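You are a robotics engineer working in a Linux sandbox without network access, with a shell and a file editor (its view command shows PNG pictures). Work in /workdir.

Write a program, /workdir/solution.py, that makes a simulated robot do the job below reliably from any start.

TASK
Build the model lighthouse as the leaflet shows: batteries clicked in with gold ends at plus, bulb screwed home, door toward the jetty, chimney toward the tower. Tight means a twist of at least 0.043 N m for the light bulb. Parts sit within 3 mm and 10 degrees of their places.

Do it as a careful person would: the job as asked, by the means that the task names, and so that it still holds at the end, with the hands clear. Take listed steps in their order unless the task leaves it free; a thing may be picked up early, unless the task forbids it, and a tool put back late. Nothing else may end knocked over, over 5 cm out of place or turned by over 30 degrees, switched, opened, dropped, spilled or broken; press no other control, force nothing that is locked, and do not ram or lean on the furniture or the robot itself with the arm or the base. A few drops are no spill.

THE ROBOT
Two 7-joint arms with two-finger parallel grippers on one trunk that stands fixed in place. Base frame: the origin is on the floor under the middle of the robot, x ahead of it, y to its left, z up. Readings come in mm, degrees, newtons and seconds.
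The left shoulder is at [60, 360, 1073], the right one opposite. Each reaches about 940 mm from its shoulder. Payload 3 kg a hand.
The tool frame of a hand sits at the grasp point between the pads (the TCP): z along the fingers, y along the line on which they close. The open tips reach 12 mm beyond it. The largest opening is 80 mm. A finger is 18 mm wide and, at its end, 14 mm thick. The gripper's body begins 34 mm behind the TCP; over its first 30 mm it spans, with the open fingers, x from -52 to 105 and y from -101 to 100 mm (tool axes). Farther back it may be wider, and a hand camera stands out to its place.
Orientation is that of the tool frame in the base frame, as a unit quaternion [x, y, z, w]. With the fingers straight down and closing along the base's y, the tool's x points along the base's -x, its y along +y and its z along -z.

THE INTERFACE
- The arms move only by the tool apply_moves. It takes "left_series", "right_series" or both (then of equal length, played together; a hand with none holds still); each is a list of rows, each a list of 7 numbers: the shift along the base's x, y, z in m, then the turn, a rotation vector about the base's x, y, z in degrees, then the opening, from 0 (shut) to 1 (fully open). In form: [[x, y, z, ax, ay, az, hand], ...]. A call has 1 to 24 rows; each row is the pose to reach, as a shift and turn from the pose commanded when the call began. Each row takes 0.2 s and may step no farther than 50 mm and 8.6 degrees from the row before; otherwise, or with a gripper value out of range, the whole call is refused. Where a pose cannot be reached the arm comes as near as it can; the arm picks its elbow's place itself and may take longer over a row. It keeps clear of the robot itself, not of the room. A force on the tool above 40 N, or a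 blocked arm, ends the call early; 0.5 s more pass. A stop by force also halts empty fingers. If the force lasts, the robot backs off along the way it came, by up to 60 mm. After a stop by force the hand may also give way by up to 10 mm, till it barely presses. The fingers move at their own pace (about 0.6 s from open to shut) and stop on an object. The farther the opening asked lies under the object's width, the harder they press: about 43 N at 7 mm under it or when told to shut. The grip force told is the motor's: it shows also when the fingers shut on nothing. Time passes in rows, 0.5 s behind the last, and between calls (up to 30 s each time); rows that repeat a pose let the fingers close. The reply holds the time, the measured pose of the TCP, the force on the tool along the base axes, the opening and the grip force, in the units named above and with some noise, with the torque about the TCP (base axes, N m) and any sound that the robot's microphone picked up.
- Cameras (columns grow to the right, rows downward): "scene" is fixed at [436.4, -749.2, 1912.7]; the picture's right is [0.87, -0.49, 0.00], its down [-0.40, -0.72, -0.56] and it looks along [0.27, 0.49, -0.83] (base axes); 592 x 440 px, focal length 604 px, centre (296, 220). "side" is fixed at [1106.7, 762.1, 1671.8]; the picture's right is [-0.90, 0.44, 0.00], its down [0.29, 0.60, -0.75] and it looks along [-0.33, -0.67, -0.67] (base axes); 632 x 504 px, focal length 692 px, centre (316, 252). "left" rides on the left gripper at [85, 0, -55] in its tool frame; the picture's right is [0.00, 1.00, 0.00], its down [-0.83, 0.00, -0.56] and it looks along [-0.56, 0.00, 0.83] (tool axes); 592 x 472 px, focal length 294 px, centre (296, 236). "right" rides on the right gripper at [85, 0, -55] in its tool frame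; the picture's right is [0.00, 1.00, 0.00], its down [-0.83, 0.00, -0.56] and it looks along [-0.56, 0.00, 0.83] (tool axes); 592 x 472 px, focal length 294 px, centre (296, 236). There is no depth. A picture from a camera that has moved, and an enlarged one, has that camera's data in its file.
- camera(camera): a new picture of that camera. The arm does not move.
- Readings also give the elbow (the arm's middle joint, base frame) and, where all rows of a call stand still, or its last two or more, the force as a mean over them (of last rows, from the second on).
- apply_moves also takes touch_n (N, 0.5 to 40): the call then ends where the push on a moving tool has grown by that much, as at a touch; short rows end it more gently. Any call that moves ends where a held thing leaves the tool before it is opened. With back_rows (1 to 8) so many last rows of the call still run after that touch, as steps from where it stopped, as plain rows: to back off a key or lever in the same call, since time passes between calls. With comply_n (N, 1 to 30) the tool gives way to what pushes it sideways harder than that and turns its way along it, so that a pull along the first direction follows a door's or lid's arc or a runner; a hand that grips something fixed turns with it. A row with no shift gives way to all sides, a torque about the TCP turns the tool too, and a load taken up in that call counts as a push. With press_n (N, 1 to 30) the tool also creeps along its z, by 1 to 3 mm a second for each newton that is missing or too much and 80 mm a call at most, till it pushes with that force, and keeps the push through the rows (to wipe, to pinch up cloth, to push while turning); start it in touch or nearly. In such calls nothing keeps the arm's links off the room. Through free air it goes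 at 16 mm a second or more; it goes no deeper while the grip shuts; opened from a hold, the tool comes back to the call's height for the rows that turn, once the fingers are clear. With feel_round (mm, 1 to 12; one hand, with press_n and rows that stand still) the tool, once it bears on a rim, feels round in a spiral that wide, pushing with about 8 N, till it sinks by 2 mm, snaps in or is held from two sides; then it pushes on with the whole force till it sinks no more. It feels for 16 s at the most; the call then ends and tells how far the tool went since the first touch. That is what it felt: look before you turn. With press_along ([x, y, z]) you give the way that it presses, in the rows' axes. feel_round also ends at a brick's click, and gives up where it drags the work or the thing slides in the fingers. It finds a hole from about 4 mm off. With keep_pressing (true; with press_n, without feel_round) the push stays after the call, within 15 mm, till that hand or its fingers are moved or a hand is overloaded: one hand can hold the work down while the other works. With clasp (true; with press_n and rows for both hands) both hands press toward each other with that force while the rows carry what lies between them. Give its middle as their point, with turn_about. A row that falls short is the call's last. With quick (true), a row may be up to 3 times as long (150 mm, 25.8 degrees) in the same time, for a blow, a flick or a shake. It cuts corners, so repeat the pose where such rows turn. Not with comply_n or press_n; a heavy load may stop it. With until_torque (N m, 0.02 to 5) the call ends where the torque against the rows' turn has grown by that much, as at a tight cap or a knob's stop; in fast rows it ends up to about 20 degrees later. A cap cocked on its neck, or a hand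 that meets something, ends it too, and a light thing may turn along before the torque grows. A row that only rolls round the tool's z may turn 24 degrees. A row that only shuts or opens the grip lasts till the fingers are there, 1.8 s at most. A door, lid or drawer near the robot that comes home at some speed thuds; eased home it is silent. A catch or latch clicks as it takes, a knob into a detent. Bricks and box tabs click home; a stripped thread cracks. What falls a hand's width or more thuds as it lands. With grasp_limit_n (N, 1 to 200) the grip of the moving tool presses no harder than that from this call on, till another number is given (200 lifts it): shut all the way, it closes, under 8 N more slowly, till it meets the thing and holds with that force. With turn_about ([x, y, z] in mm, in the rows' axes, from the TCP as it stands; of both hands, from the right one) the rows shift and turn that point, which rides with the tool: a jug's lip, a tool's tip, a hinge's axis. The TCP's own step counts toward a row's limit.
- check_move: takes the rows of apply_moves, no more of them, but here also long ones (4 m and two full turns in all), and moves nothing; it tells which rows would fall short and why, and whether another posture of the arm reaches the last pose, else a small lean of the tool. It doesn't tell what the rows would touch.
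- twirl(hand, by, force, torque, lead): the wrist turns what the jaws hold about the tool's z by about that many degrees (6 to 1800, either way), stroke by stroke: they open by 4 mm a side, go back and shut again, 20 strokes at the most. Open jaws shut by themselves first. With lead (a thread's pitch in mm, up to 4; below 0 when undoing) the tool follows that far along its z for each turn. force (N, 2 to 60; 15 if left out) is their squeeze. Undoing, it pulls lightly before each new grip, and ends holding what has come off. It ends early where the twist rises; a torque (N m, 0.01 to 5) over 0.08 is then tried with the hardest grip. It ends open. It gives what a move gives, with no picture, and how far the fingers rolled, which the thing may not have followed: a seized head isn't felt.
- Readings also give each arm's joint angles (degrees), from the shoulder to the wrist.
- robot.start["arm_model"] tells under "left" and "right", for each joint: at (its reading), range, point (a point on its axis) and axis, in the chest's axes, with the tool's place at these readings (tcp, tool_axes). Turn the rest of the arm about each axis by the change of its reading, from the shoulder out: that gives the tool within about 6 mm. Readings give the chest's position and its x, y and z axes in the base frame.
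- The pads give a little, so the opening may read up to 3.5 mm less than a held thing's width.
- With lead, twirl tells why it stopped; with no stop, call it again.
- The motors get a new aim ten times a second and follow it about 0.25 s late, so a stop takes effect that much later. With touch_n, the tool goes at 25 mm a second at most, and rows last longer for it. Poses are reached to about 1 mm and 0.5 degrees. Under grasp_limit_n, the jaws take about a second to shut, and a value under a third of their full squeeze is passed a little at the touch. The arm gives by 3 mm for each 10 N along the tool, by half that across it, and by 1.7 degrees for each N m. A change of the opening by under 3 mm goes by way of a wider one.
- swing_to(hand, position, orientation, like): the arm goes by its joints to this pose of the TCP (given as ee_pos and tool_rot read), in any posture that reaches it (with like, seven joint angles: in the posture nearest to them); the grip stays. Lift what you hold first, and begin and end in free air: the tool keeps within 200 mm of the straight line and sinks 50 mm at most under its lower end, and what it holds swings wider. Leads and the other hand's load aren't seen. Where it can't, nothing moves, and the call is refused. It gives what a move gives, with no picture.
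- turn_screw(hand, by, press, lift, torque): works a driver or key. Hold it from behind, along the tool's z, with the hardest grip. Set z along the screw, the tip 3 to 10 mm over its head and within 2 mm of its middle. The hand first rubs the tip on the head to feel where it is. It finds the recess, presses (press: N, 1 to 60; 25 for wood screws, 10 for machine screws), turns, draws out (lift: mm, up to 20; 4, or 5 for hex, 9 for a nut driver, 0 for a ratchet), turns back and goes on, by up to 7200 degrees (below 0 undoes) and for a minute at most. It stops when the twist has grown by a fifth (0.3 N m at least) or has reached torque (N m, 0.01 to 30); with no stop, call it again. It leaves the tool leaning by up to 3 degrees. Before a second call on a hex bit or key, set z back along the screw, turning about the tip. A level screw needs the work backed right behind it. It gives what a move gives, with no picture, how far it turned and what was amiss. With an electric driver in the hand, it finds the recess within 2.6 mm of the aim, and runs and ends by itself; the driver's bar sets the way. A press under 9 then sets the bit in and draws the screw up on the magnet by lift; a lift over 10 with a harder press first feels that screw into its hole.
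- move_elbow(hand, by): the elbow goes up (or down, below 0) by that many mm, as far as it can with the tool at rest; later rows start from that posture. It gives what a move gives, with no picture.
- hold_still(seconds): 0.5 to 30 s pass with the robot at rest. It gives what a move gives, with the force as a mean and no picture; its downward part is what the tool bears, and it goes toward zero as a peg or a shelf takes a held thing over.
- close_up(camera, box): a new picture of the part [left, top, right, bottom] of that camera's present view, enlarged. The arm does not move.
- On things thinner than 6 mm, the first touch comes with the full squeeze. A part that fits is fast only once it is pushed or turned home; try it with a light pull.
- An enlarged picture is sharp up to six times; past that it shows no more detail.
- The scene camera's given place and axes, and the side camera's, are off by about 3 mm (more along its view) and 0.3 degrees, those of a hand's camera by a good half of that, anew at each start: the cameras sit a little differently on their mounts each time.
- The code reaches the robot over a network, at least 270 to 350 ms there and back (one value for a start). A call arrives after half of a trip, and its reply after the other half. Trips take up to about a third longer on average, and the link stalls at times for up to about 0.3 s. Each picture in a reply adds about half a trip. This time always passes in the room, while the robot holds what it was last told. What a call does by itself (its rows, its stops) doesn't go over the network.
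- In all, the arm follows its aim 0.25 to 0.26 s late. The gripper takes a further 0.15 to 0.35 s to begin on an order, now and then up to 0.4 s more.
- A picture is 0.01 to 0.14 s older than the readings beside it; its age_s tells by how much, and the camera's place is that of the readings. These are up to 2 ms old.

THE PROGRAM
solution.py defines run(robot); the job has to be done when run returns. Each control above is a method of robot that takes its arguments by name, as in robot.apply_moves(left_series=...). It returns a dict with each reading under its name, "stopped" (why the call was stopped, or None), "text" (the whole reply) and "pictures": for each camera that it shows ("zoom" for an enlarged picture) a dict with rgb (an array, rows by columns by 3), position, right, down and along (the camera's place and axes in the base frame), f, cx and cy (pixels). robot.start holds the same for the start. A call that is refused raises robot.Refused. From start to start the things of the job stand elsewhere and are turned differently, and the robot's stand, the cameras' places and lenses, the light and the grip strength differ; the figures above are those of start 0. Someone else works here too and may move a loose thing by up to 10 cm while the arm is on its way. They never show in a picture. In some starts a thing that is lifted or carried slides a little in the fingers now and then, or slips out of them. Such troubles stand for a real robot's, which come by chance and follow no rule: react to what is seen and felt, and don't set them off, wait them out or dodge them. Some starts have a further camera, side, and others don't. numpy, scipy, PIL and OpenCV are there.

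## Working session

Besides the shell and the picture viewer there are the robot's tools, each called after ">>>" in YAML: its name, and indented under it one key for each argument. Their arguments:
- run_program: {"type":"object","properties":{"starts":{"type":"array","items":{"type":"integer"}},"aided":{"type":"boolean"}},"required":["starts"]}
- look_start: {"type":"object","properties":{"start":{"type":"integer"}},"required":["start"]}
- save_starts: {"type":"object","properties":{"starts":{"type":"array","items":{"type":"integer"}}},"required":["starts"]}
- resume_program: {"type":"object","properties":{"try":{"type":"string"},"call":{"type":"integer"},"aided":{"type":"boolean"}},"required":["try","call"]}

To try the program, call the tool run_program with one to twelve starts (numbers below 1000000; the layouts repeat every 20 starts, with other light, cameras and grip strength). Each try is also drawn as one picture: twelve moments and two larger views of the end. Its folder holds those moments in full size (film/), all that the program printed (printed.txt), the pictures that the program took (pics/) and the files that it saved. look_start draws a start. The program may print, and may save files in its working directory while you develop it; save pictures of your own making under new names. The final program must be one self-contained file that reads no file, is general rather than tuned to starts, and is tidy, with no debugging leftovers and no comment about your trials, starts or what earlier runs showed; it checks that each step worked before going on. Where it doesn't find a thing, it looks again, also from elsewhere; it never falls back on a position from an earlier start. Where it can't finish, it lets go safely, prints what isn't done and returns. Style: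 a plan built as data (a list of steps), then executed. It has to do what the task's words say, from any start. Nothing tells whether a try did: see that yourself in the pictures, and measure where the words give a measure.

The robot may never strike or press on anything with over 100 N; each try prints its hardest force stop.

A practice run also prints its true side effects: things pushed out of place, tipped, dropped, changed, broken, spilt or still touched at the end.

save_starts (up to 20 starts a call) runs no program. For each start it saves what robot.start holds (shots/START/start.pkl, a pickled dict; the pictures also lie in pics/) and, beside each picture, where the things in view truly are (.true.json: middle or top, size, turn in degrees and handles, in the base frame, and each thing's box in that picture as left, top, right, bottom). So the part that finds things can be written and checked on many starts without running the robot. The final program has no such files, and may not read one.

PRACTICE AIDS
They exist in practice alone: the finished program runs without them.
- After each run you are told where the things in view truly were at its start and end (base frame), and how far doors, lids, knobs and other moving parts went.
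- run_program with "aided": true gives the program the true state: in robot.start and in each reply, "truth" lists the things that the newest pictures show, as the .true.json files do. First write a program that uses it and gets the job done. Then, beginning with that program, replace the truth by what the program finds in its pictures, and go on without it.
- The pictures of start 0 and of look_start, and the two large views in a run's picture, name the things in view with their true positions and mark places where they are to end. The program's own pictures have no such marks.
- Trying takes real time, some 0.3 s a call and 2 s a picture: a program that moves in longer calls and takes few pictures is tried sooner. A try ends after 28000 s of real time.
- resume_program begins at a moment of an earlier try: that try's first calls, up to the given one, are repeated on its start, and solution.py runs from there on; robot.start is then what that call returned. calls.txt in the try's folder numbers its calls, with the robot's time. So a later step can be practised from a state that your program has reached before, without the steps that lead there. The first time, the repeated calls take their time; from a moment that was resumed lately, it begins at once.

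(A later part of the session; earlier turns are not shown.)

```bash
cd /workdir; grep -o '{"name": "model island[^}]*}' shots/*/pics/*.true.json | head; cat > solution.py <<'EOF'
import numpy as np, pickle
def run(robot):
    for k,v in robot.start.items():
        if k=='truth': print(k,v)
    print([m for m in dir(robot) if not m.startswith('_')])
    # leaflet in scene of start 12
    for box in ([320,40,440,130],[400,80,520,170],[440,110,560,200],[305,110,425,200],[340,150,460,240],[400,170,520,260],[390,195,490,280],[215,170,345,310],[270,260,410,370],[310,300,440,410],[180,140,310,240]):
        r=robot.close_up(camera='scene',box=box)
        p=r['pictures']['zoom']
        print(box,p['rgb'].shape,p['f'],p['cx'],p['cy'])
    print(r['text'])
EOF
```

```text
shots/3/pics/000_left.true.json:{"name": "model island", "centre": [740.0, -120.0, 825.0], "size": [184.0, 136.0, 154.0], "yaw": -90.0, "tilt": 0, "foot_top_z": [748.0, 902.0], "box": [18, 242, 163, 370]}
shots/3/pics/000_right.true.json:{"name": "model island", "centre": [740.0, -120.0, 825.0], "size": [184.0, 136.0, 154.0], "yaw": -90.0, "tilt": 0, "foot_top_z": [748.0, 902.0], "box": [327, 182, 480, 319]}
shots/3/pics/000_scene.true.json:{"name": "model island", "centre": [740.0, -120.0, 825.0], "size": [184.0, 136.0, 154.0], "yaw": -90.0, "tilt": 0, "foot_top_z": [748.0, 902.0], "box": [274, 193, 396, 309]}
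shots/3/pics/000_side.true.json:{"name": "model island", "centre": [740.0, -120.0, 825.0], "size": [184.0, 136.0, 154.0], "yaw": -90.0, "tilt": 0, "foot_top_z": [748.0, 902.0], "box": [277, 216, 386, 337]}
shots/5/pics/000_left.true.json:{"name": "model island", "centre": [740.0, -120.0, 825.0], "size": [184.0, 136.0, 154.0], "yaw": -90.0, "tilt": 0, "foot_top_z": [748.0, 902.0], "box": [0, 112, 168, 247]}
shots/5/pics/000_right.true.json:{"name": "model island", "centre": [740.0, -120.0, 825.0], "size": [184.0, 136.0, 154.0], "yaw": -90.0, "tilt": 0, "foot_top_z": [748.0, 902.0], "box": [329, 159, 511, 314]}
shots/5/pics/000_scene.true.json:{"name": "model island", "centre": [740.0, -120.0, 825.0], "size": [184.0, 136.0, 154.0], "yaw": -90.0, "tilt": 0, "foot_top_z": [748.0, 902.0], "box": [280, 176, 376, 299]}
shots/5/pics/000_side.true.json:{"name": "model island", "centre": [740.0, -120.0, 825.0], "size": [184.0, 136.0, 154.0], "yaw": -90.0, "tilt": 0, "foot_top_z": [748.0, 902.0], "box": [271, 195, 379, 286]}
```

>>> run_program:
  starts: [12]
  aided: true

```text
start 12: the program ran to its end; ended at 5 s after 11 calls; force stops 0; side effects: none; picture: runs/002_start12/film.png
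truly, at the start (base frame, mm): cottage middle [845.0, -290.0, 764.0], turned -90.0 degrees; cottage roof middle [755.0, -292.0, 768.0], turned -90.0 degrees; chimney middle [687.0, -355.0, 761.0], turned -90.0 degrees; jetty middle [683.0, -280.0, 754.0], turned -90.0 degrees; widest tower drum middle [850.0, 95.0, 760.0], turned -90.0 degrees; wide tower drum middle [760.0, 30.0, 760.0], turned -90.0 degrees; middling tower drum middle [825.0, 170.0, 760.0], turned -90.0 degrees; narrow tower drum middle [760.0, 108.0, 760.0], turned -90.0 degrees; narrowest tower drum middle [747.0, 175.0, 760.0], turned -90.0 degrees; gallery middle [850.0, 8.0, 755.0], turned -90.0 degrees; lantern middle [840.0, -390.0, 765.0], turned -90.0 degrees; lantern dome middle [765.0, -392.0, 766.0], turned -90.0 degrees; battery middle [690.0, 130.0, 756.0], turned -90.0 degrees; battery middle [690.0, 40.0, 756.0], turned -90.0 degrees; light bulb middle [695.0, -415.0, 766.0], turned -90.0 degrees; orange t-shirt middle [717.0, 315.0, 765.0]
truly, at the end (base frame, mm): cottage middle [845.0, -290.0, 764.0], turned -90.0 degrees; cottage roof middle [755.0, -292.0, 768.0], turned -90.0 degrees; chimney middle [687.0, -355.0, 761.0], turned -90.0 degrees; jetty middle [683.0, -280.0, 754.0], turned -90.0 degrees; widest tower drum middle [850.0, 95.0, 760.0], turned -90.0 degrees; wide tower drum middle [760.0, 30.0, 760.0], turned -90.0 degrees; middling tower drum middle [825.0, 170.0, 760.0], turned -90.0 degrees; narrow tower drum middle [760.0, 108.0, 760.0], turned -90.0 degrees; narrowest tower drum middle [747.0, 175.0, 760.0], turned -90.0 degrees; gallery middle [850.0, 8.0, 755.0], turned -90.0 degrees; lantern middle [840.0, -390.0, 765.0], turned -90.0 degrees;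 lantern dome middle [765.0, -392.0, 766.0], turned -90.0 degrees; battery middle [690.0, 130.0, 756.0], turned -90.0 degrees; battery middle [690.0, 40.0, 756.0], turned -90.0 degrees; light bulb middle [695.0, -415.0, 766.0], turned -90.0 degrees; orange t-shirt middle [717.0, 315.0, 765.0]
 'size': [74.0, 24.0, 13.0], 'yaw': -90.0, 'tilt': 0, 'foot_top_z': [748.0, 761.0]}, {'name': 'widest tower drum', 'centre': [850.0, 95.0, 760.0], 'size': [58.0, 58.0, 24.0], 'yaw': -90.0, 'tilt': 0, 'foot_top_z': [748.0, 772.0]}, {'name': 'wide tower drum', 'centre': [760.0, 30.0, 760.0], 'size': [53.0, 53.0, 24.0], 'yaw': -90.0, 'tilt': 0, 'foot_top_z': [748.0, 772.0]}, {'name': 'middling tower drum', 'centre': [825.0, 170.0, 760.0], 'size': [48.0, 48.0, 24.0], 'yaw': -90.0, 'tilt': 0, 'foot_top_z': [748.0, 772.0]}, {'name': 'narrow tower drum', 'centre': [760.0, 108.0, 760.0], 'size': [44.0, 44.0, 24.0], 'yaw': -90.0, 'tilt': 0, 'foot_top_z': [748.0, 772.0]}, {'name': 'narrowest tower drum', 'centre': [747.0, 175.0, 760.0], 'size': [39.0, 39.0, 24.0], 'yaw': -90.0, 'tilt': 0, 'foot_top_z': [748.0, 772.0]}, {'name': 'gallery', 'centre': [850.0, 8.0, 755.0], 'size': [54.0, 54.0, 15.0], 'yaw': -90.0, 'tilt': 0, 'foot_top_z': [748.0, 763.0]}, {'name': 'lantern', 'centre': [840.0, -390.0, 765.0], 'size': [38.0, 38.0, 34.0], 'yaw': -90.0, 'tilt': 0, 'foot_top_z': [748.0, 782.0]}, {'name': 'lantern dome', 'centre': [765.0, -392.0, 766.0], 'size': [42.0, 42.0, 37.0], 'yaw': -90.0, 'tilt': 0, 'foot_top_z': [748.0, 785.0]}, {'name': 'battery', 'centre': [690.0, 130.0, 756.0], 'size': [50.0, 14.0, 14.0], 'yaw': -90.0, 'tilt': 0, 'foot_top_z': [749.0, 763.0]}, {'name': 'battery', 'centre': [690.0, 40.0, 756.0], 'size': [50.0, 14.0, 14.0], 'yaw': -90.0, 'tilt': 0, 'foot_top_z': [749.0, 763.0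]}, {'name': 'light bulb', 'centre': [695.0, -415.0, 766.0], 'size': [17.0, 17.0, 30.0], 'yaw': -90.0, 'tilt': 0, 'foot_top_z': [751.0, 781.0]}, {'name': 'orange t-shirt', 'centre': [717.0, 315.0, 765.0], 'corners': [[645.0, 215.0, 749.0], [824.0, 337.0, 758.0], [780.0, 433.0, 745.0], [576.0, 275.0, 750.0]], 'top_z': 813.0}]
['Refused', 'start']
[320, 40, 440, 130] (440, 592, 3) 2396.2 -114.7 880.0
[400, 80, 520, 170] (440, 592, 3) 2396.2 -505.8 684.4
[440, 110, 560, 200] (440, 592, 3) 2396.2 -701.3 537.8
[305, 110, 425, 200] (440, 592, 3) 2396.2 -41.3 537.8
[340, 150, 460, 240] (440, 592, 3) 2396.2 -212.4 342.2
[400, 170, 520, 260] (440, 592, 3) 2396.2 -505.8 244.4
[390, 195, 490, 280] (440, 592, 3) 2537.1 -449.4 129.4
[215, 170, 345, 310] (440, 592, 3) 1540.4 346.3 157.1
[270, 260, 410, 370] (440, 592, 3) 1960.5 120.0 -160.0
[310, 300, 440, 410] (440, 592, 3) 1960.5 -20.0 -320.0
[180, 140, 310, 240] (440, 592, 3) 2156.5 520.4 352.0
4.40 times; it has an f, cx and cy of its own
```

```bash
cd /workdir; ls -R runs/002_start12 | head -60; cat runs/002_start12/calls.txt; cat > mont.py <<'EOF'
import sys, cv2, numpy as np
def mont(out, files, cols=3, scale=1.0, label=True):
    ims=[cv2.imread(f) if isinstance(f,str) else f for f in files]
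    h=max(i.shape[0] for i in ims); w=max(i.shape[1] for i in ims)
    T=[]
    for f,i in zip(files,ims):
        t=np.zeros((h,w,3),np.uint8); t[:i.shape[0],:i.shape[1]]=i
        if scale!=1: t=cv2.resize(t,None,fx=scale,fy=scale,interpolation=cv2.INTER_AREA if scale<1 else cv2.INTER_CUBIC)
        if label and isinstance(f,str): cv2.putText(t,f.split('/')[-1][:-4],(3,14),0,0.5,(0,255,255),1)
        T.append(t)
    while len(T)%cols: T.append(T[0]*0)
    cv2.imwrite(out,np.vstack([np.hstack(T[k:k+cols]) for k in range(0,len(T),cols)]))
if __name__=='__main__':
    mont(sys.argv[1],sys.argv[4:],int(sys.argv[2]),float(sys.argv[3]))
EOF
python3 mont.py v/a.png 3 1 $(ls runs/002_start12/pics/*zoom*.png | head -6); python3 mont.py v/b.png 3 1 $(ls runs/002_start12/pics/*zoom*.png | tail -5)
```

```text
runs/002_start12:
calls.txt
film
film.png
pics
printed.txt
solution.py

runs/002_start12/film:
00_0s.png
01_0s.png
02_0s.png
03_0s.png
04_0s.png
05_0s.png
06_5s.png
07_5s.png
08_5s.png
09_5s.png
10_5s.png
11_5s.png

runs/002_start12/pics:
000_left.json
000_left.png
000_right.json
000_right.png
000_scene.json
000_scene.png
000_side.json
000_side.png
001_zoom.json
001_zoom.png
002_zoom.json
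002_zoom.png
003_zoom.json
003_zoom.png
004_zoom.json
004_zoom.png
005_zoom.json
005_zoom.png
006_zoom.json
006_zoom.png
007_zoom.json
007_zoom.png
008_zoom.json
008_zoom.png
009_zoom.json
009_zoom.png
010_zoom.json
010_zoom.png
011_zoom.json
011_zoom.png
1 0.2 s close_up
2 0.6 s close_up
3 1.1 s close_up
4 1.6 s close_up
5 2.0 s close_up
6 2.5 s close_up
7 2.9 s close_up
8 3.4 s close_up
9 3.8 s close_up
10 4.3 s close_up
11 4.7 s close_up
```

View /workdir/v/a.png

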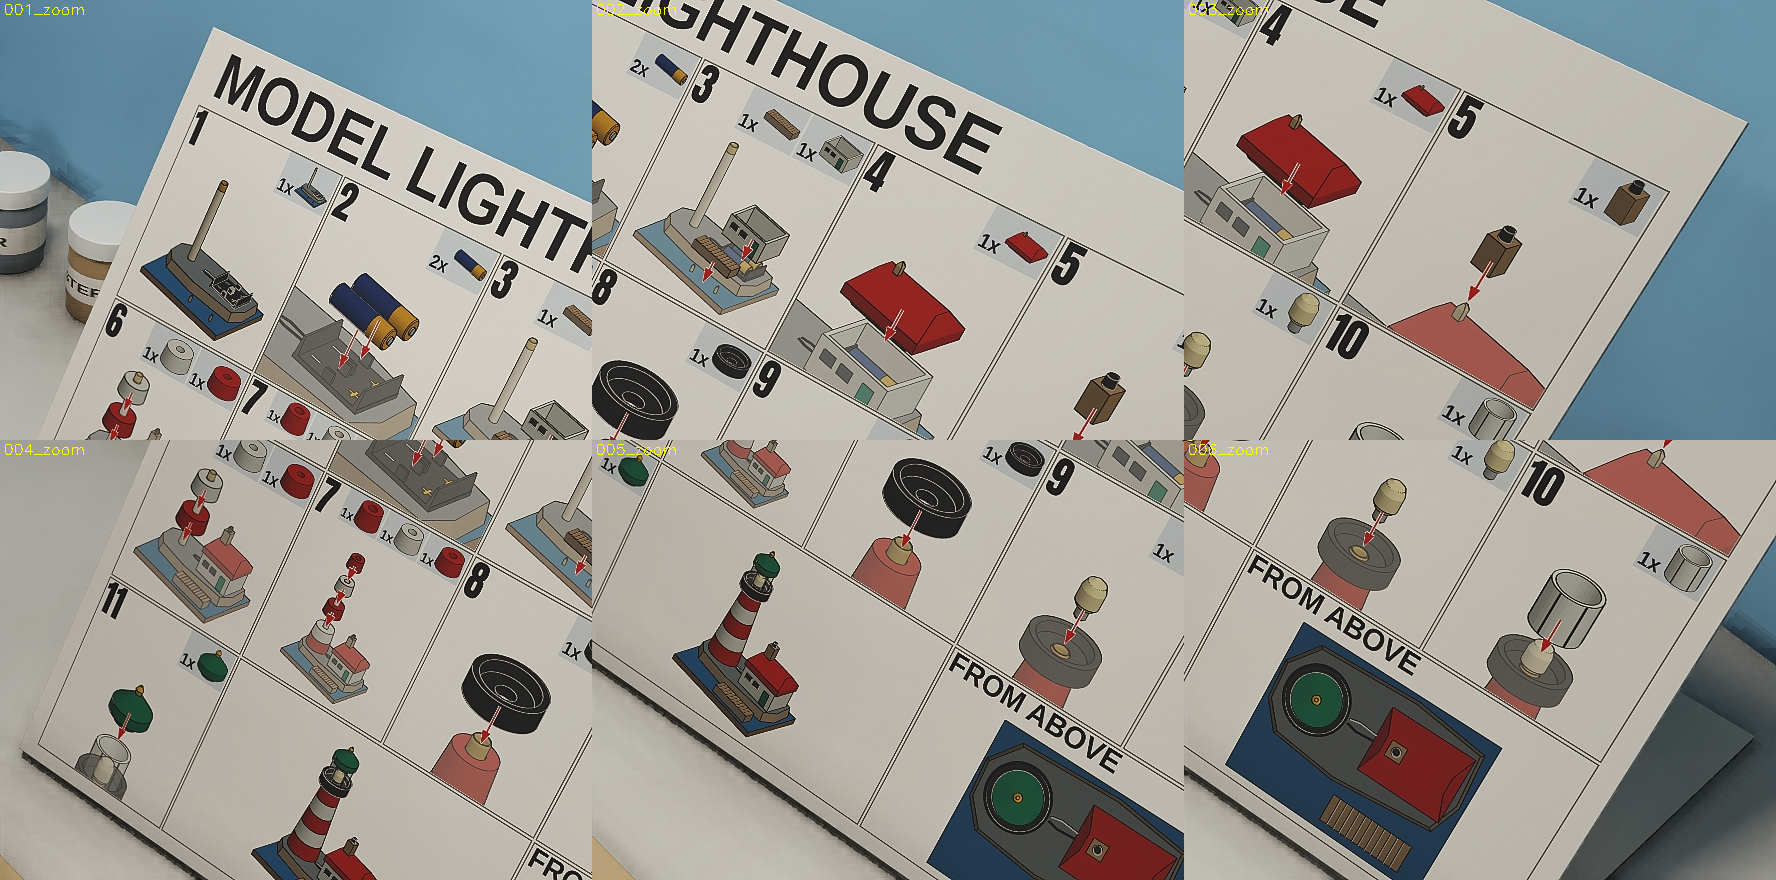

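View /workdir/v/b.png

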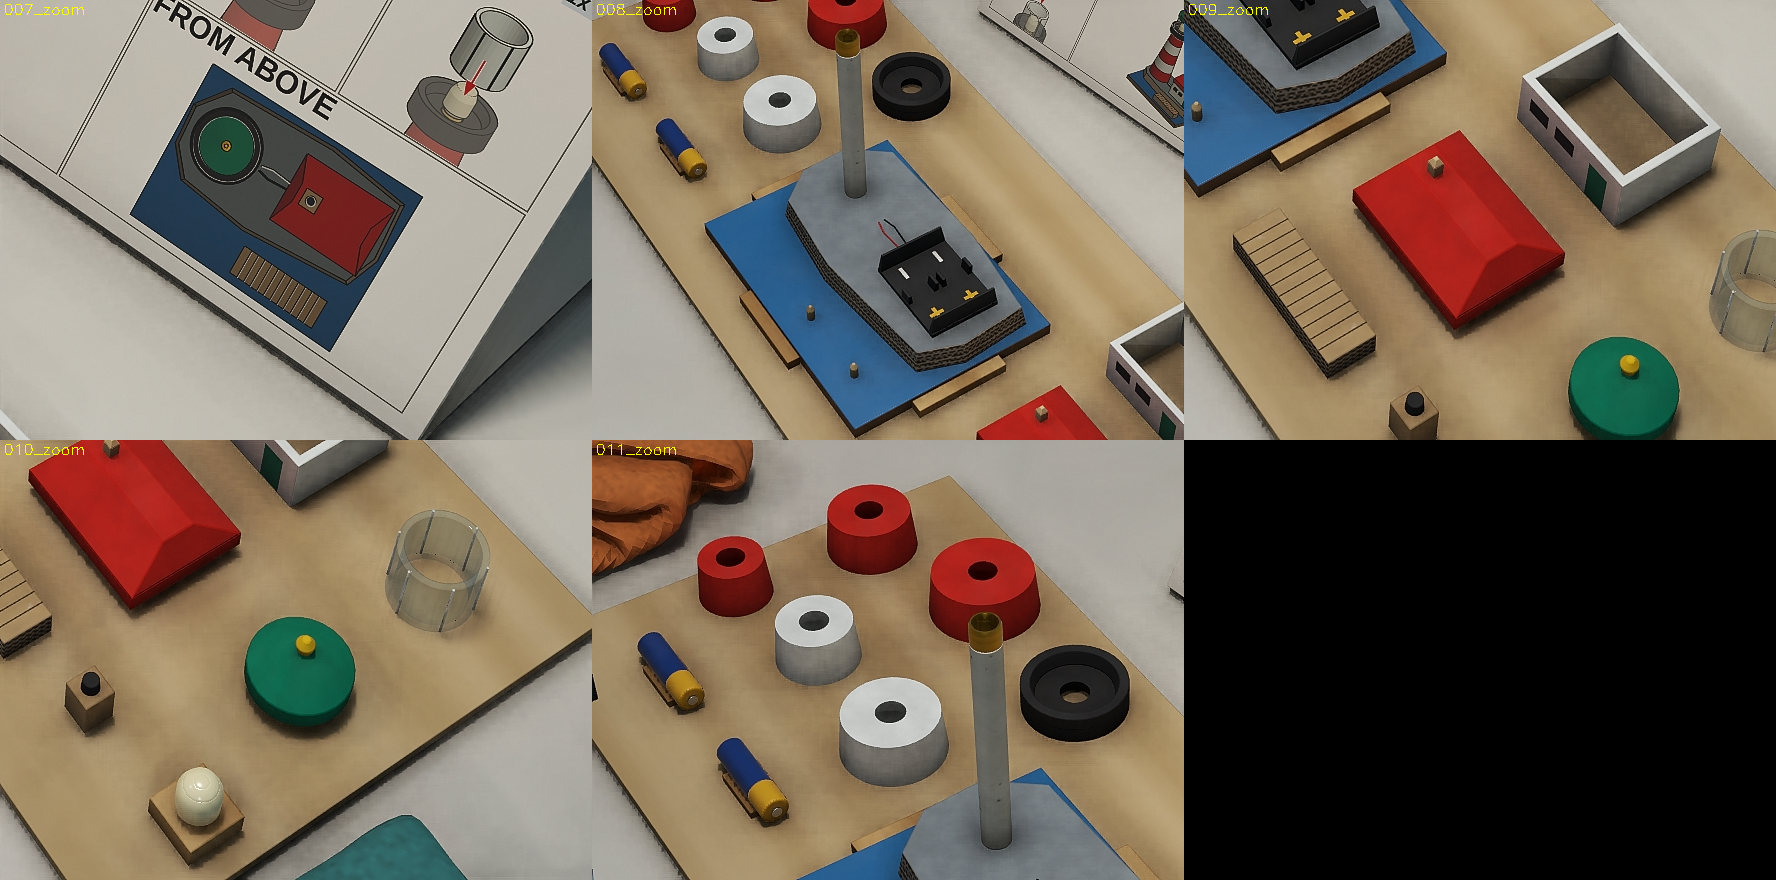

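```bash
cd /workdir; mkdir -p dev; cat > dev/base.py <<'EOF'
import numpy as np, pickle, time, cv2
from scipy.spatial.transform import Rotation as Rot
np.set_printoptions(precision=2, suppress=True, linewidth=160)
def toolR(yaw=0., lean=0., head=0.):
    """fingers down; rolled by yaw about vertical, then leaned by lean toward heading head"""
    R0=np.diag([-1.,1.,-1.])
    h=np.radians(head)
    ax=np.array([np.sin(h),-np.cos(h),0])
    return Rot.from_rotvec(ax*np.radians(lean)).as_matrix()@Rot.from_euler('z',yaw,degrees=True).as_matrix()@R0
class Bot:
    def __init__(s,robot):
        s.r=robot; s.last=robot.start; s.open={'left':1.,'right':1.}; s.log=[]
    def pose(s,h):
        return np.array(s.last[h+'_ee_pos'],float), Rot.from_quat(s.last[h+'_tool_rot']).as_matrix()
    def call(s,name,**k):
        r=getattr(s.r,name)(**k)
        if 'left_ee_pos' in r: s.last=r
        return r
    def move(s,h,p=None,R=None,op=None,step=40.,rstep=8.,hold=0,**k):
        p0,R0=s.pose(h)
        p=p0 if p is None else np.array(p,float); R=R0 if R is None else R
        if op is not None: s.open[h]=op
        rv=Rot.from_matrix(R@R0.T).as_rotvec(degrees=True); d=p-p0
        n=max(1,int(np.ceil(max(np.linalg.norm(d)/step,np.linalg.norm(rv)/rstep))))
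        while n+hold>24:
            f=20/n
            r=s.call('apply_moves',**{h+'_series':[list(d*i/n/1000)+list(rv*i/n)+[s.open[h]] for i in range(1,21)]},**k)
            if r['stopped']: return r
            return s.move(h,p,R,op,step,rstep,hold,**k)
        rows=[list(d*i/n/1000)+list(rv*i/n)+[s.open[h]] for i in range(1,n+1)]
        rows+=[rows[-1]]*hold
        r=s.call('apply_moves',**{h+'_series':rows},**k)
        p1,R1=s.pose(h)
        print('move',h,p,'err',p1-p,np.round(Rot.from_matrix(R1@R.T).as_rotvec(degrees=True),2),r['stopped'],'F',r[h+'_contact_force'],'w',r[h+'_gripper_width'],'q',r[h+'_joint angles'],list(r.get('pictures',{})))
        return r
    def keep(s,tag,pic):
        s.log.append((tag,pic,{k:v for k,v in s.last.items() if k not in('pictures','text','arm_model')}))
    def shot(s,cam,tag=''):
        p=s.r.camera(camera=cam)['pictures'][cam]; s.keep(tag,p); return p
    def zoom(s,cam,pic,X,rad,tag=''):
        u,z=proj(pic,np.array(X,float)); r=rad*pic['f']/z
        H,W=pic['rgb'].shape[:2]
        b=[max(0,u[0]-r*W/H),max(0,u[1]-r),min(W,u[0]+r*W/H),min(H,u[1]+r)]
        p=s.r.close_up(camera=cam,box=[int(round(v)) for v in b])['pictures']['zoom']; s.keep(tag,p); return p
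    def save(s,f='log.pkl'):
        pickle.dump(s.log,open(f,'wb'))
def proj(pic,X):
    d=X-pic['position']; z=d@pic['along']
    return np.stack([pic['cx']+pic['f']*(d@pic['right'])/z,pic['cy']+pic['f']*(d@pic['down'])/z],-1),z
def ray(pic,u):
    u=np.asarray(u,float)
    return np.asarray(pic['along'])+((u[...,0:1]-pic['cx'])*pic['right']+(u[...,1:2]-pic['cy'])*pic['down'])/pic['f']
def onz(pic,u,z):
    d=ray(pic,u); return pic['position']+d*((z-pic['position'][2])/d[...,2:3])
EOF
cat > dev/e1.py <<'EOF'
def run(robot):
    b=Bot(robot)
    try:
        r=b.move('right',[700,-130,990],toolR(0)); print(r['text'])
        r=b.move('right',[700,-130,990],toolR(0))
        p=b.shot('right','a')
        b.zoom('right',p,[760,-160,770],45,'holder')
        b.zoom('right',p,[690,-150,755],45,'pegs')
        b.zoom('right',p,[760,-70,900],20,'top')
        b.zoom('right',p,[740,-120,755],90,'island')
        for cam in ('scene','side'):
            p=b.shot(cam,'g'); b.zoom(cam,p,[690,-130,1040],110,'g')
        b.move('right',[700,-130,990],toolR(-80))
        for cam in ('scene','side'):
            p=b.shot(cam,'g'); b.zoom(cam,p,[700,-130,1040],110,'g')
        p=b.shot('right','b')
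        b.zoom('right',p,[760,-160,770],45,'holder')
        b.zoom('right',p,[740,-120,755],90,'island')
        for R in (toolR(0),toolR(0,20,20),toolR(180,30,20)):
            print(robot.check_move(right_series=[[0.15,0.138,-0.2]+list(Rot.from_matrix(R@b.pose('right')[1].T).as_rotvec(degrees=True))+[1]])['text'])
    finally: b.save()
EOF
cat dev/base.py dev/e1.py > solution.py
```

```text
(no output)
```

>>> run_program:
  starts: [12]

```text
start 12: the program ran to its end; ended at 15 s after 22 calls; force stops 0; side effects: none; picture: runs/003_start12/film.png
truly, at the start (base frame, mm): cottage middle [845.0, -290.0, 764.0], turned -90.0 degrees; cottage roof middle [755.0, -292.0, 768.0], turned -90.0 degrees; chimney middle [687.0, -355.0, 761.0], turned -90.0 degrees; jetty middle [683.0, -280.0, 754.0], turned -90.0 degrees; widest tower drum middle [850.0, 95.0, 760.0], turned -90.0 degrees; wide tower drum middle [760.0, 30.0, 760.0], turned -90.0 degrees; middling tower drum middle [825.0, 170.0, 760.0], turned -90.0 degrees; narrow tower drum middle [760.0, 108.0, 760.0], turned -90.0 degrees; narrowest tower drum middle [747.0, 175.0, 760.0], turned -90.0 degrees; gallery middle [850.0, 8.0, 755.0], turned -90.0 degrees; lantern middle [840.0, -390.0, 765.0], turned -90.0 degrees; lantern dome middle [765.0, -392.0, 766.0], turned -90.0 degrees; battery middle [690.0, 130.0, 756.0], turned -90.0 degrees; battery middle [690.0, 40.0, 756.0], turned -90.0 degrees; light bulb middle [695.0, -415.0, 766.0], turned -90.0 degrees; orange t-shirt middle [717.0, 315.0, 765.0]
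truly, at the end (base frame, mm): cottage middle [845.0, -290.0, 764.0], turned -90.0 degrees; cottage roof middle [755.0, -292.0, 768.0], turned -90.0 degrees; chimney middle [687.0, -355.0, 761.0], turned -90.0 degrees; jetty middle [683.0, -280.0, 754.0], turned -90.0 degrees; widest tower drum middle [850.0, 95.0, 760.0], turned -90.0 degrees; wide tower drum middle [760.0, 30.0, 760.0], turned -90.0 degrees; middling tower drum middle [825.0, 170.0, 760.0], turned -90.0 degrees; narrow tower drum middle [760.0, 108.0, 760.0], turned -90.0 degrees; narrowest tower drum middle [747.0, 175.0, 760.0], turned -90.0 degrees; gallery middle [850.0, 8.0, 755.0], turned -90.0 degrees; lantern middle [840.0, -390.0, 765.0], turned -90.0 degrees; lantern dome middle [765.0, -392.0, 766.0], turned -90.0 degrees; battery middle [690.0, 130.0, 756.0], turned -90.0 degrees; battery middle [690.0, 40.0, 756.0], turned -90.0 degrees; light bulb middle [695.0, -415.0, 766.0], turned -90.0 degrees; model island middle [740.0, -120.0, 825.0], turned -90.0 degrees
move right [ 700. -130.  990.] err [-1.6  0.4 -0.3] [-0.11  0.23  0.  ] None F [-0.3, -0.6, 1.1] w 80.0 q [10.9, 27.6, 10.7, 92.7, -5.7, 60.5, 23.2] []
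time_s: 2.1
left_ee_pos: [589.3, 237.5, 1056.8]
left_tool_rot: [0.0, 1.0, 0.0, 0.0]
left_contact_force: [-0.3, -0.9, 0.0]
left_ft_torque: [0.0, -0.03, 0.01]
left_gripper_width: 80.0
left_gripper_force: 0.0
left_joint angles: [8.6, 0.1, 4.5, 120.6, 0.0, 59.3, 13.0]
left_elbow: [140.0, 341.5, 1389.2]
right_ee_pos: [698.4, -129.6, 989.7]
right_tool_rot: [0.0, 1.0, -0.001, -0.002]
right_contact_force: [-0.3, -0.6, 1.1]
right_ft_torque: [-0.02, -0.01, 0.0]
right_gripper_width: 80.0
right_gripper_force: 0.0
right_joint angles: [10.9, 27.6, 10.7, 92.7, -5.7, 60.5, 23.2]
right_elbow: [270.2, -302.9, 1316.7]
right joints allow a turn about the tool's z of: [100.0, -250.0]
chest position: [-0.2, -0.0, 1073.1]
chest axes: [[1.0, 0.0, 0.0002], [0.0, 1.0, 0.0], [-0.0002, 0.0, 1.0]]
move right [ 700. -130.  990.] err [ 1.3  0.3 -0.3] [0. 0. 0.] None F [0.2, 0.7, -0.1] w 80.0 q [10.9, 27.8, 10.6, 92.2, -5.7, 60.5, 23.1] []
move right [ 700. -130.  990.] err [-0.6  0.2  0.1] [-0.16 -0.01 -0.18] None F [0.1, -0.6, 0.8] w 80.0 q [21.3, 27.1, -1.8, 92.8, 0.9, 60.1, 99.4] []
right hand would fall short: row 1 (row 1: the arm is stretched; short by 95.0 mm and 26.0 degrees; no clear posture reaches the last pose from here)
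right hand would fall short: row 1 (row 1: the arm is stretched; short by 13.0 mm and 3.0 degrees; no clear posture reaches the last pose from here)
right hand would fall short: row 1 (row 1: joint 7 at its end (1 is at the shoulder); short by 138.0 mm and 50.0 degrees; another posture of the arm reaches the last pose)
```

```bash
cd /workdir; ls runs/003_start12 runs/003_start12/pics | grep -v json | tr '\n' ' '; P=runs/003_start12/pics; python3 mont.py v/a.png 3 1 $(ls $P/*.png | grep -v 000_ | grep -E 'zoom|right' | head -5) ;  python3 mont.py v/b.png 3 1 $(ls $P/*.png | grep -v 000_ | grep -E 'zoom|right' | tail -n +6|grep zoom)
```

```text
runs/003_start12: calls.txt film film.png log.pkl pics printed.txt solution.py  runs/003_start12/pics: 000_left.png 000_right.png 000_scene.png 000_side.png 003_right.png 004_zoom.png 005_zoom.png 006_zoom.png 007_zoom.png 009_scene.png 010_zoom.png 011_side.png 012_zoom.png 014_scene.png 015_zoom.png 016_side.png 017_zoom.png 018_right.png 019_zoom.png 020_zoom.png 
```

View /workdir/v/a.png

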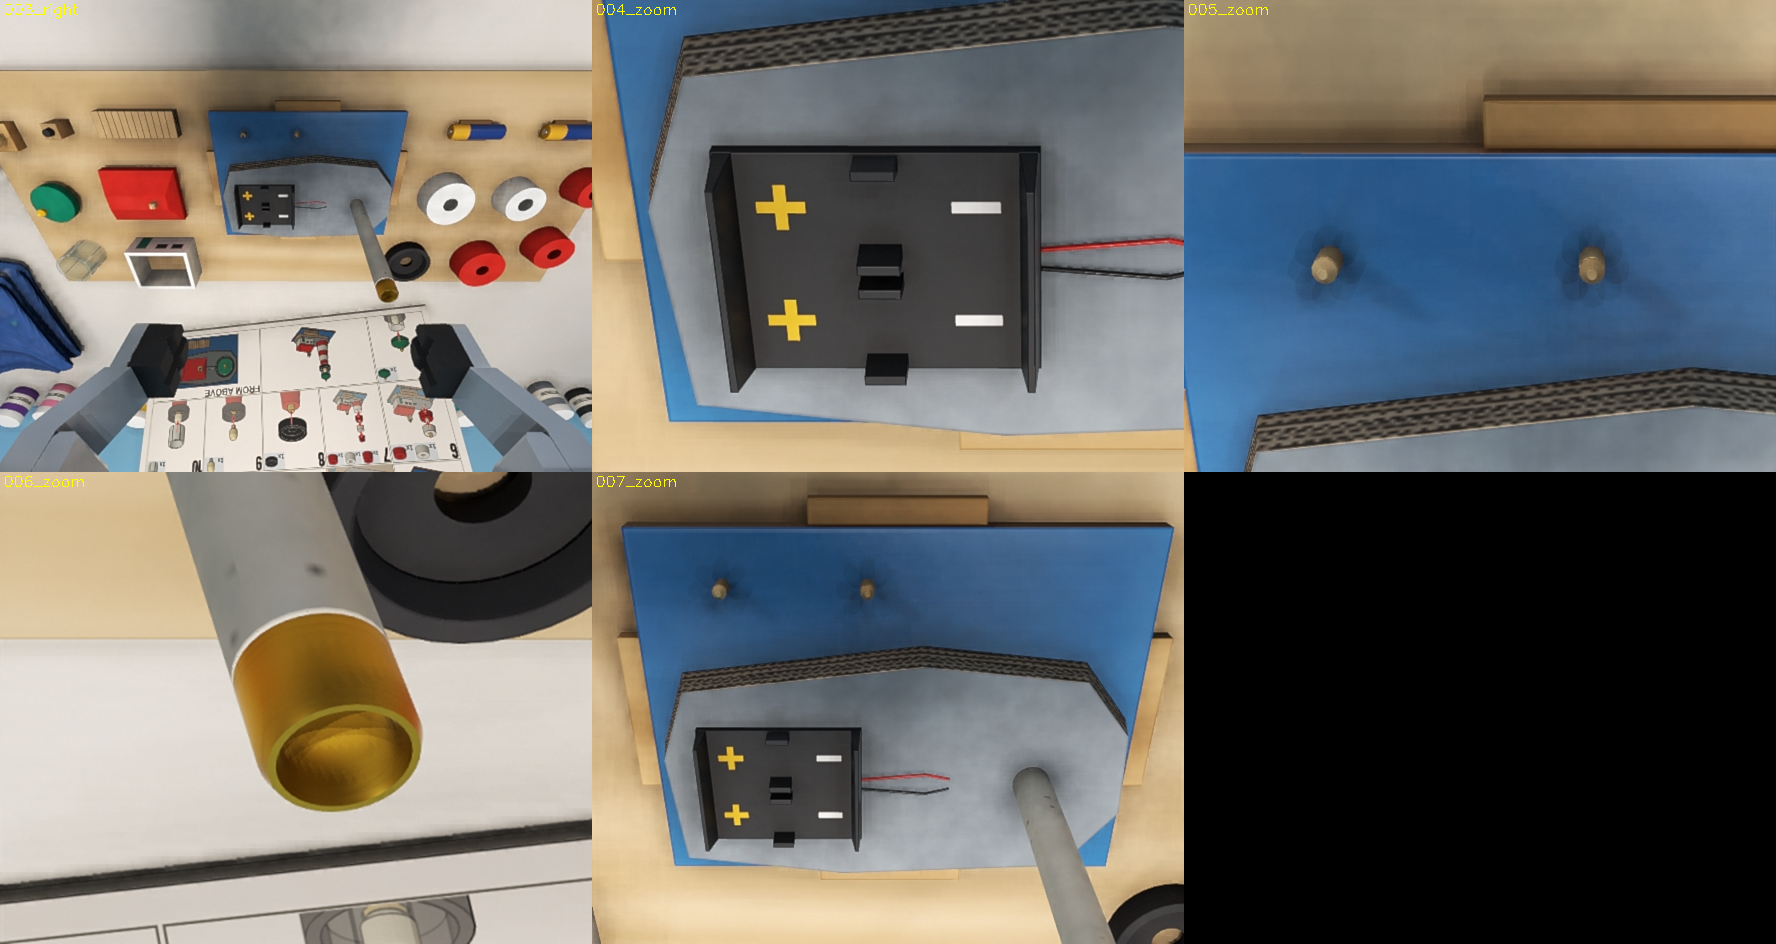

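View /workdir/v/b.png

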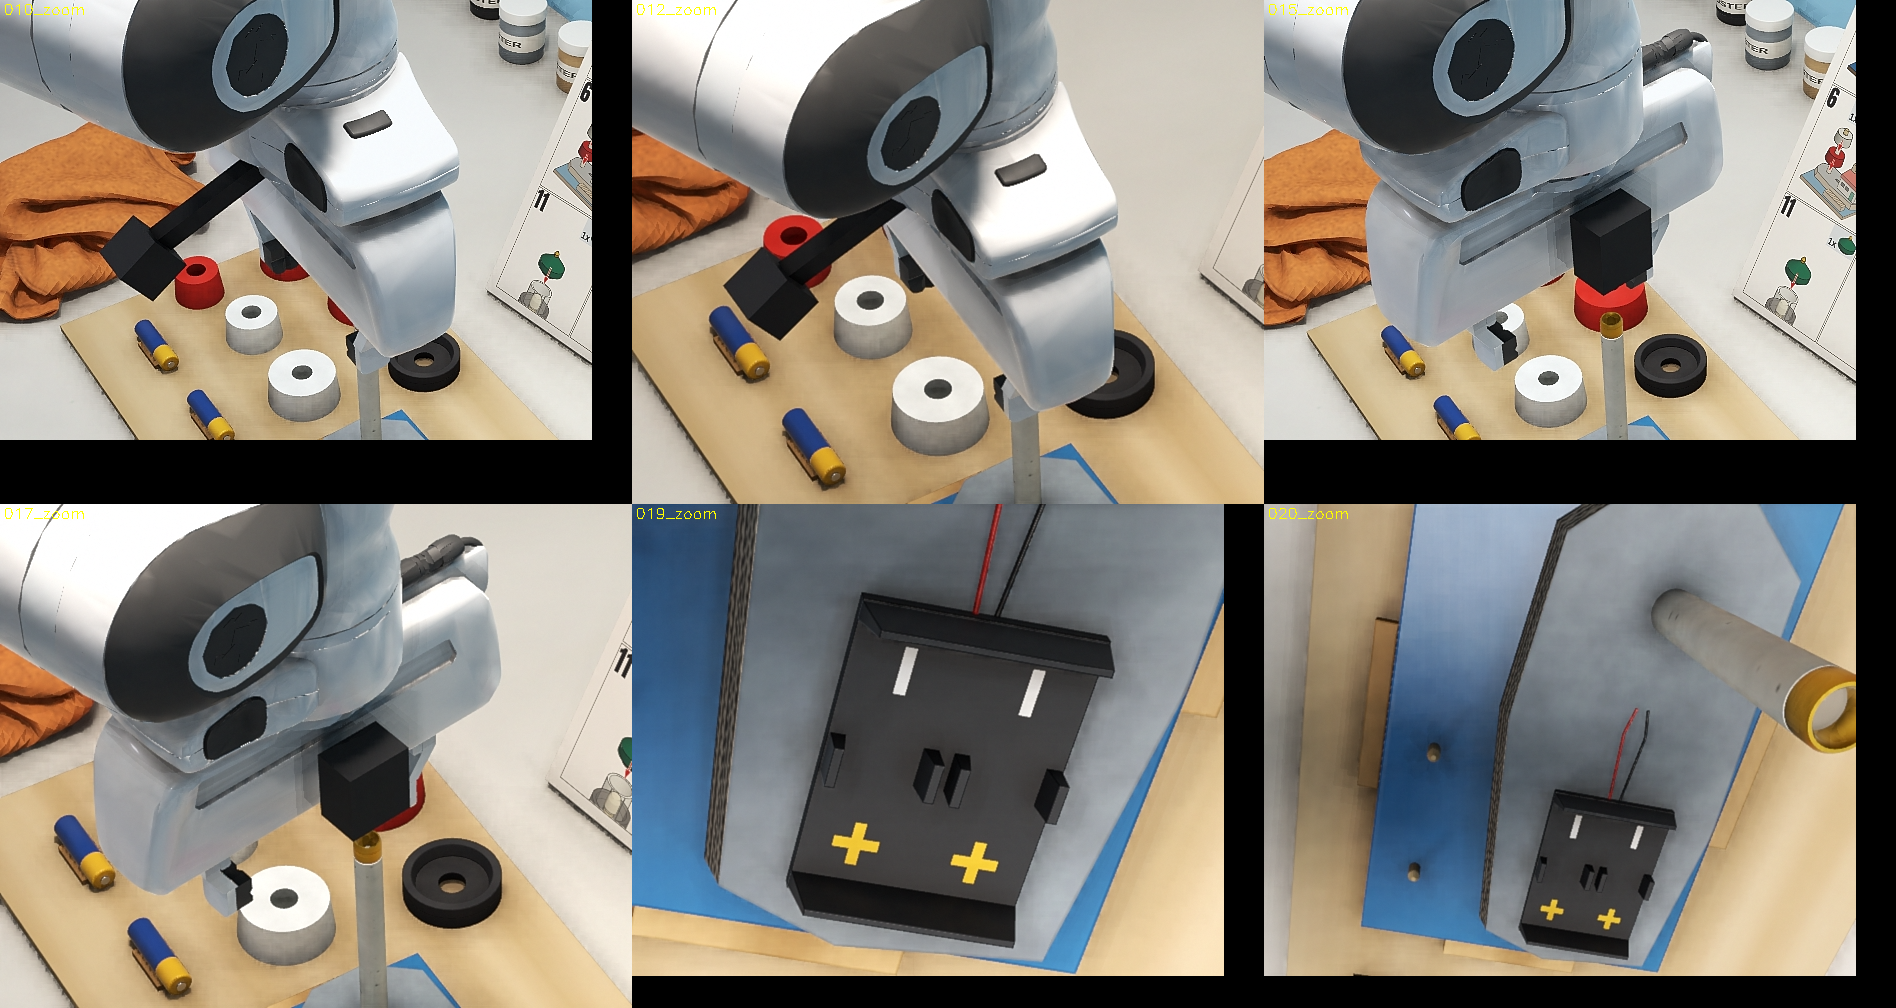

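```bash
cd /workdir; python3 - <<'EOF'
s=open('dev/base.py').read()
s=s.replace("s.log=[]\n","s.log=[]; s.cmd={h:s.pose(h) for h in s.open}\n")
s=s.replace("""        p0,R0=s.pose(h)
        p=p0 if""","""        p0,R0=s.cmd[h]
        p=p0 if""")
s=s.replace("""            if r['stopped']: return r
            return s.move""","""            if r['stopped']: s.cmd[h]=s.pose(h); return r
            s.cmd[h]=(p0+d*f,Rot.from_rotvec(rv*f,degrees=True).as_matrix()@R0)
            return s.move""")
s=s.replace("""        p1,R1=s.pose(h)
""","""        p1,R1=s.pose(h)
        s.cmd[h]=(p1,R1) if r['stopped'] or np.linalg.norm(p1-p)>6 or 'press_n' in k or 'comply_n' in k else (p,R)
""")
s=s.replace("""p=s.r.camera(camera=cam)['pictures'][cam]""","""p=s.call('camera',camera=cam)['pictures'][cam]""")
s=s.replace("""'q',r[h+'_joint angles'],list(r.get('pictures',{})))""","""'q',r[h+'_joint angles'],extra(r))""")
s+='''
def extra(r):
    return [l for l in r['text'].split('\\n') if l.strip() and not l.startswith(('left_','right_','chest','time_s','left joints','right joints'))]
'''
open('dev/base.py','w').write(s)
EOF
cat > dev/e2.py <<'EOF'
T={'cottage':([845,-290,764],48),'roof':([755,-292,768],45),'chimney':([687,-355,761],18),'jetty':([683,-280,754],34),'lantern':([840,-390,765],30),'dome':([765,-392,766],28),'bulb':([695,-415,766],22),
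 'holder':([760,-160,775],35),'pegs':([690,-150,757],30),'top':([760,-65,895],18),
 'd1':([850,95,760],35),'d2':([760,30,760],33),'d3':([825,170,760],30),'d4':([760,108,760],28),'d5':([747,175,760],26),'gallery':([850,8,755],32),'bat':([690,130,756],25)}
def run(robot):
    b=Bot(robot)
    def views(h,p,R,names,tag):
        b.move(h,p,R,hold=3)
        pic=b.shot(h,tag+'_full')
        for n in names: b.zoom(h,pic,*T[n],tag+'_'+n)
        return pic
    try:
        Rn=['cottage','roof','chimney','jetty','lantern','dome','bulb']
        Ln=['d1','d2','d3','d4','d5','gallery','bat']
        pic=views('right',[760,-345,900],toolR(0),Rn,'A')
        for box in ([120,300,220,400],[390,300,490,400]):
            b.keep('pad',robot.close_up(camera='right',box=box)['pictures']['zoom'])
        views('right',[630,-345,860],toolR(0,28),Rn,'B')
        views('right',[630,-150,870],toolR(0,28),['holder','pegs'],'C')
        b.move('right',[630,-150,960],toolR(0,0))
        views('right',[690,-160,950],toolR(0,0),['holder','pegs','top'],'D')
        views('right',[760,-220,950],toolR(85,0),['holder','pegs','top'],'E')
        views('right',[740,-420,900],toolR(85,0),Rn,'F')
        b.move('right',[600,-360,1000],toolR(0,0))
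        views('left',[770,110,900],toolR(0),Ln,'G')
        views('left',[630,100,860],toolR(0,28),Ln,'H')
    finally: b.save()
EOF
cat dev/base.py dev/e2.py > solution.py
```

```text
(no output)
```

>>> run_program:
  starts: [12]
  aided: true

```text
start 12: the program ran to its end; ended at 50 s after 63 calls; force stops 0; side effects: none; picture: runs/004_start12/film.png
truly, at the start (base frame, mm): cottage middle [845.0, -290.0, 764.0], turned -90.0 degrees; cottage roof middle [755.0, -292.0, 768.0], turned -90.0 degrees; chimney middle [687.0, -355.0, 761.0], turned -90.0 degrees; jetty middle [683.0, -280.0, 754.0], turned -90.0 degrees; widest tower drum middle [850.0, 95.0, 760.0], turned -90.0 degrees; wide tower drum middle [760.0, 30.0, 760.0], turned -90.0 degrees; middling tower drum middle [825.0, 170.0, 760.0], turned -90.0 degrees; narrow tower drum middle [760.0, 108.0, 760.0], turned -90.0 degrees; narrowest tower drum middle [747.0, 175.0, 760.0], turned -90.0 degrees; gallery middle [850.0, 8.0, 755.0], turned -90.0 degrees; lantern middle [840.0, -390.0, 765.0], turned -90.0 degrees; lantern dome middle [765.0, -392.0, 766.0], turned -90.0 degrees; battery middle [690.0, 130.0, 756.0], turned -90.0 degrees; battery middle [690.0, 40.0, 756.0], turned -90.0 degrees; light bulb middle [695.0, -415.0, 766.0], turned -90.0 degrees; orange t-shirt middle [717.0, 315.0, 765.0]
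truly, at the end (base frame, mm): cottage middle [845.0, -290.0, 764.0], turned -90.0 degrees; cottage roof middle [755.0, -292.0, 768.0], turned -90.0 degrees; chimney middle [687.0, -355.0, 761.0], turned -90.0 degrees; jetty middle [683.0, -280.0, 754.0], turned -90.0 degrees; widest tower drum middle [850.0, 95.0, 760.0], turned -90.0 degrees; wide tower drum middle [760.0, 30.0, 760.0], turned -90.0 degrees; middling tower drum middle [825.0, 170.0, 760.0], turned -90.0 degrees; narrow tower drum middle [760.0, 108.0, 760.0], turned -90.0 degrees; narrowest tower drum middle [747.0, 175.0, 760.0], turned -90.0 degrees; gallery middle [850.0, 8.0, 755.0], turned -90.0 degrees; lantern middle [840.0, -390.0, 765.0], turned -90.0 degrees; lantern dome middle [765.0, -392.0, 766.0], turned -90.0 degrees; battery middle [690.0, 130.0, 756.0], turned -90.0 degrees; battery middle [690.0, 40.0, 756.0], turned -90.0 degrees; light bulb middle [695.0, -415.0, 766.0], turned -90.0 degrees; orange t-shirt middle [717.0, 315.0, 765.0]
move right [ 760. -345.  900.] err [-1.3  1.1  0.3] [0. 0. 0.] None F [-0.2, -0.7, 0.6] w 80.0 q [-0.4, 37.1, 2.1, 90.4, -1.6, 52.5, 2.3] []
move right [ 630. -345.  860.] err [-1.4  1.4  0.9] [-0.08 -0.13 -0.14] None F [0.7, 0.3, 0.2] w 80.0 q [5.7, 21.1, -4.9, 139.8, -5.5, -9.0, 7.4] []
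move right [ 630. -150.  870.] err [1.1 0.1 0.3] [-0.08 -0.13 -0.14] None F [0.5, 0.0, 0.1] w 80.0 q [52.5, 27.2, -29.7, 131.3, 6.5, -0.4, 22.2] []
move right [ 630. -150.  960.] err [-0.2  1.  -0.2] [ 0.11 -0.34  0.11] None F [-0.5, -0.3, 0.0] w 80.0 q [43.3, 18.7, -24.3, 112.9, 9.8, 50.1, 13.7] []
move right [ 690. -160.  950.] err [0.5 1.8 0. ] [ 0.   -0.11  0.  ] None F [-0.7, -0.1, -0.4] w 80.0 q [37.8, 28.7, -23.0, 99.4, 13.2, 54.5, 9.6] []
move right [ 760. -220.  950.] err [ 0.1  0.4 -0.1] [-0.08  0.08 -0.27] None F [-0.3, -0.5, 0.1] w 80.0 q [18.6, 36.6, -9.4, 83.9, 6.4, 60.1, -76.9] []
move right [ 740. -420.  900.] err [-0.7  2.3  0.5] [-0.08  0.08 -0.27] None F [-0.1, 0.2, -0.2] w 80.0 q [4.3, 34.6, -10.6, 95.3, 7.6, 50.9, -94.2] []
move right [ 600. -360. 1000.] err [ 0.5 -0.6 -0.3] [-0.23  0.   -0.34] None F [0.4, -0.2, 0.3] w 80.0 q [24.0, 3.8, -24.2, 125.4, 1.7, 51.2, -0.9] []
move left [770. 110. 900.] err [ 0.   1.5 -0.7] [0. 0. 0.] None F [0.1, -0.3, 0.5] w 80.0 q [15.7, 48.0, 5.3, 71.7, -4.5, 60.6, 21.4] []
move left [630. 100. 860.] err [ 0.2 -0.5 -1.1] [0.11 0.34 0.03] None F [-0.1, 1.4, 0.5] w 80.0 q [44.0, 28.5, -21.9, 125.0, -30.9, 3.9, 57.3] []
```

```bash
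cd /workdir; cat > lv.py <<'EOF'
import sys,pickle,re,cv2,numpy as np
from mont import mont
def load(run):
    import glob
    d=glob.glob(f'runs/{int(run):03d}_*')[0]
    return pickle.load(open(d+'/log.pkl','rb'))
if __name__=='__main__':
    L=load(sys.argv[1]); pat=sys.argv[2]; cols=int(sys.argv[3]) if len(sys.argv)>3 else 3
    sc=float(sys.argv[4]) if len(sys.argv)>4 else 1
    out=sys.argv[5] if len(sys.argv)>5 else 'v/a.png'
    ims=[]
    for i,(t,p,st) in enumerate(L):
        if re.search(pat,t):
            im=np.ascontiguousarray(p['rgb'][:,:,::-1]); cv2.putText(im,f'{i} {t}',(3,16),0,0.6,(0,255,255),2 if sc<0.8 else 1); ims.append(im)
    print(len(ims)); mont(out,ims,cols,sc)
EOF
python3 lv.py 4 '^[AB]_(cot|roof|chim)' 3 1 v/a.png; python3 lv.py 4 '^[AB]_(jet|lan|dome)' 3 1 v/b.png;  python3 lv.py 4 '^([AB]_bulb|pad|[GH]_bat)' 3 1 v/c.png
```

```text
6
6
6
```

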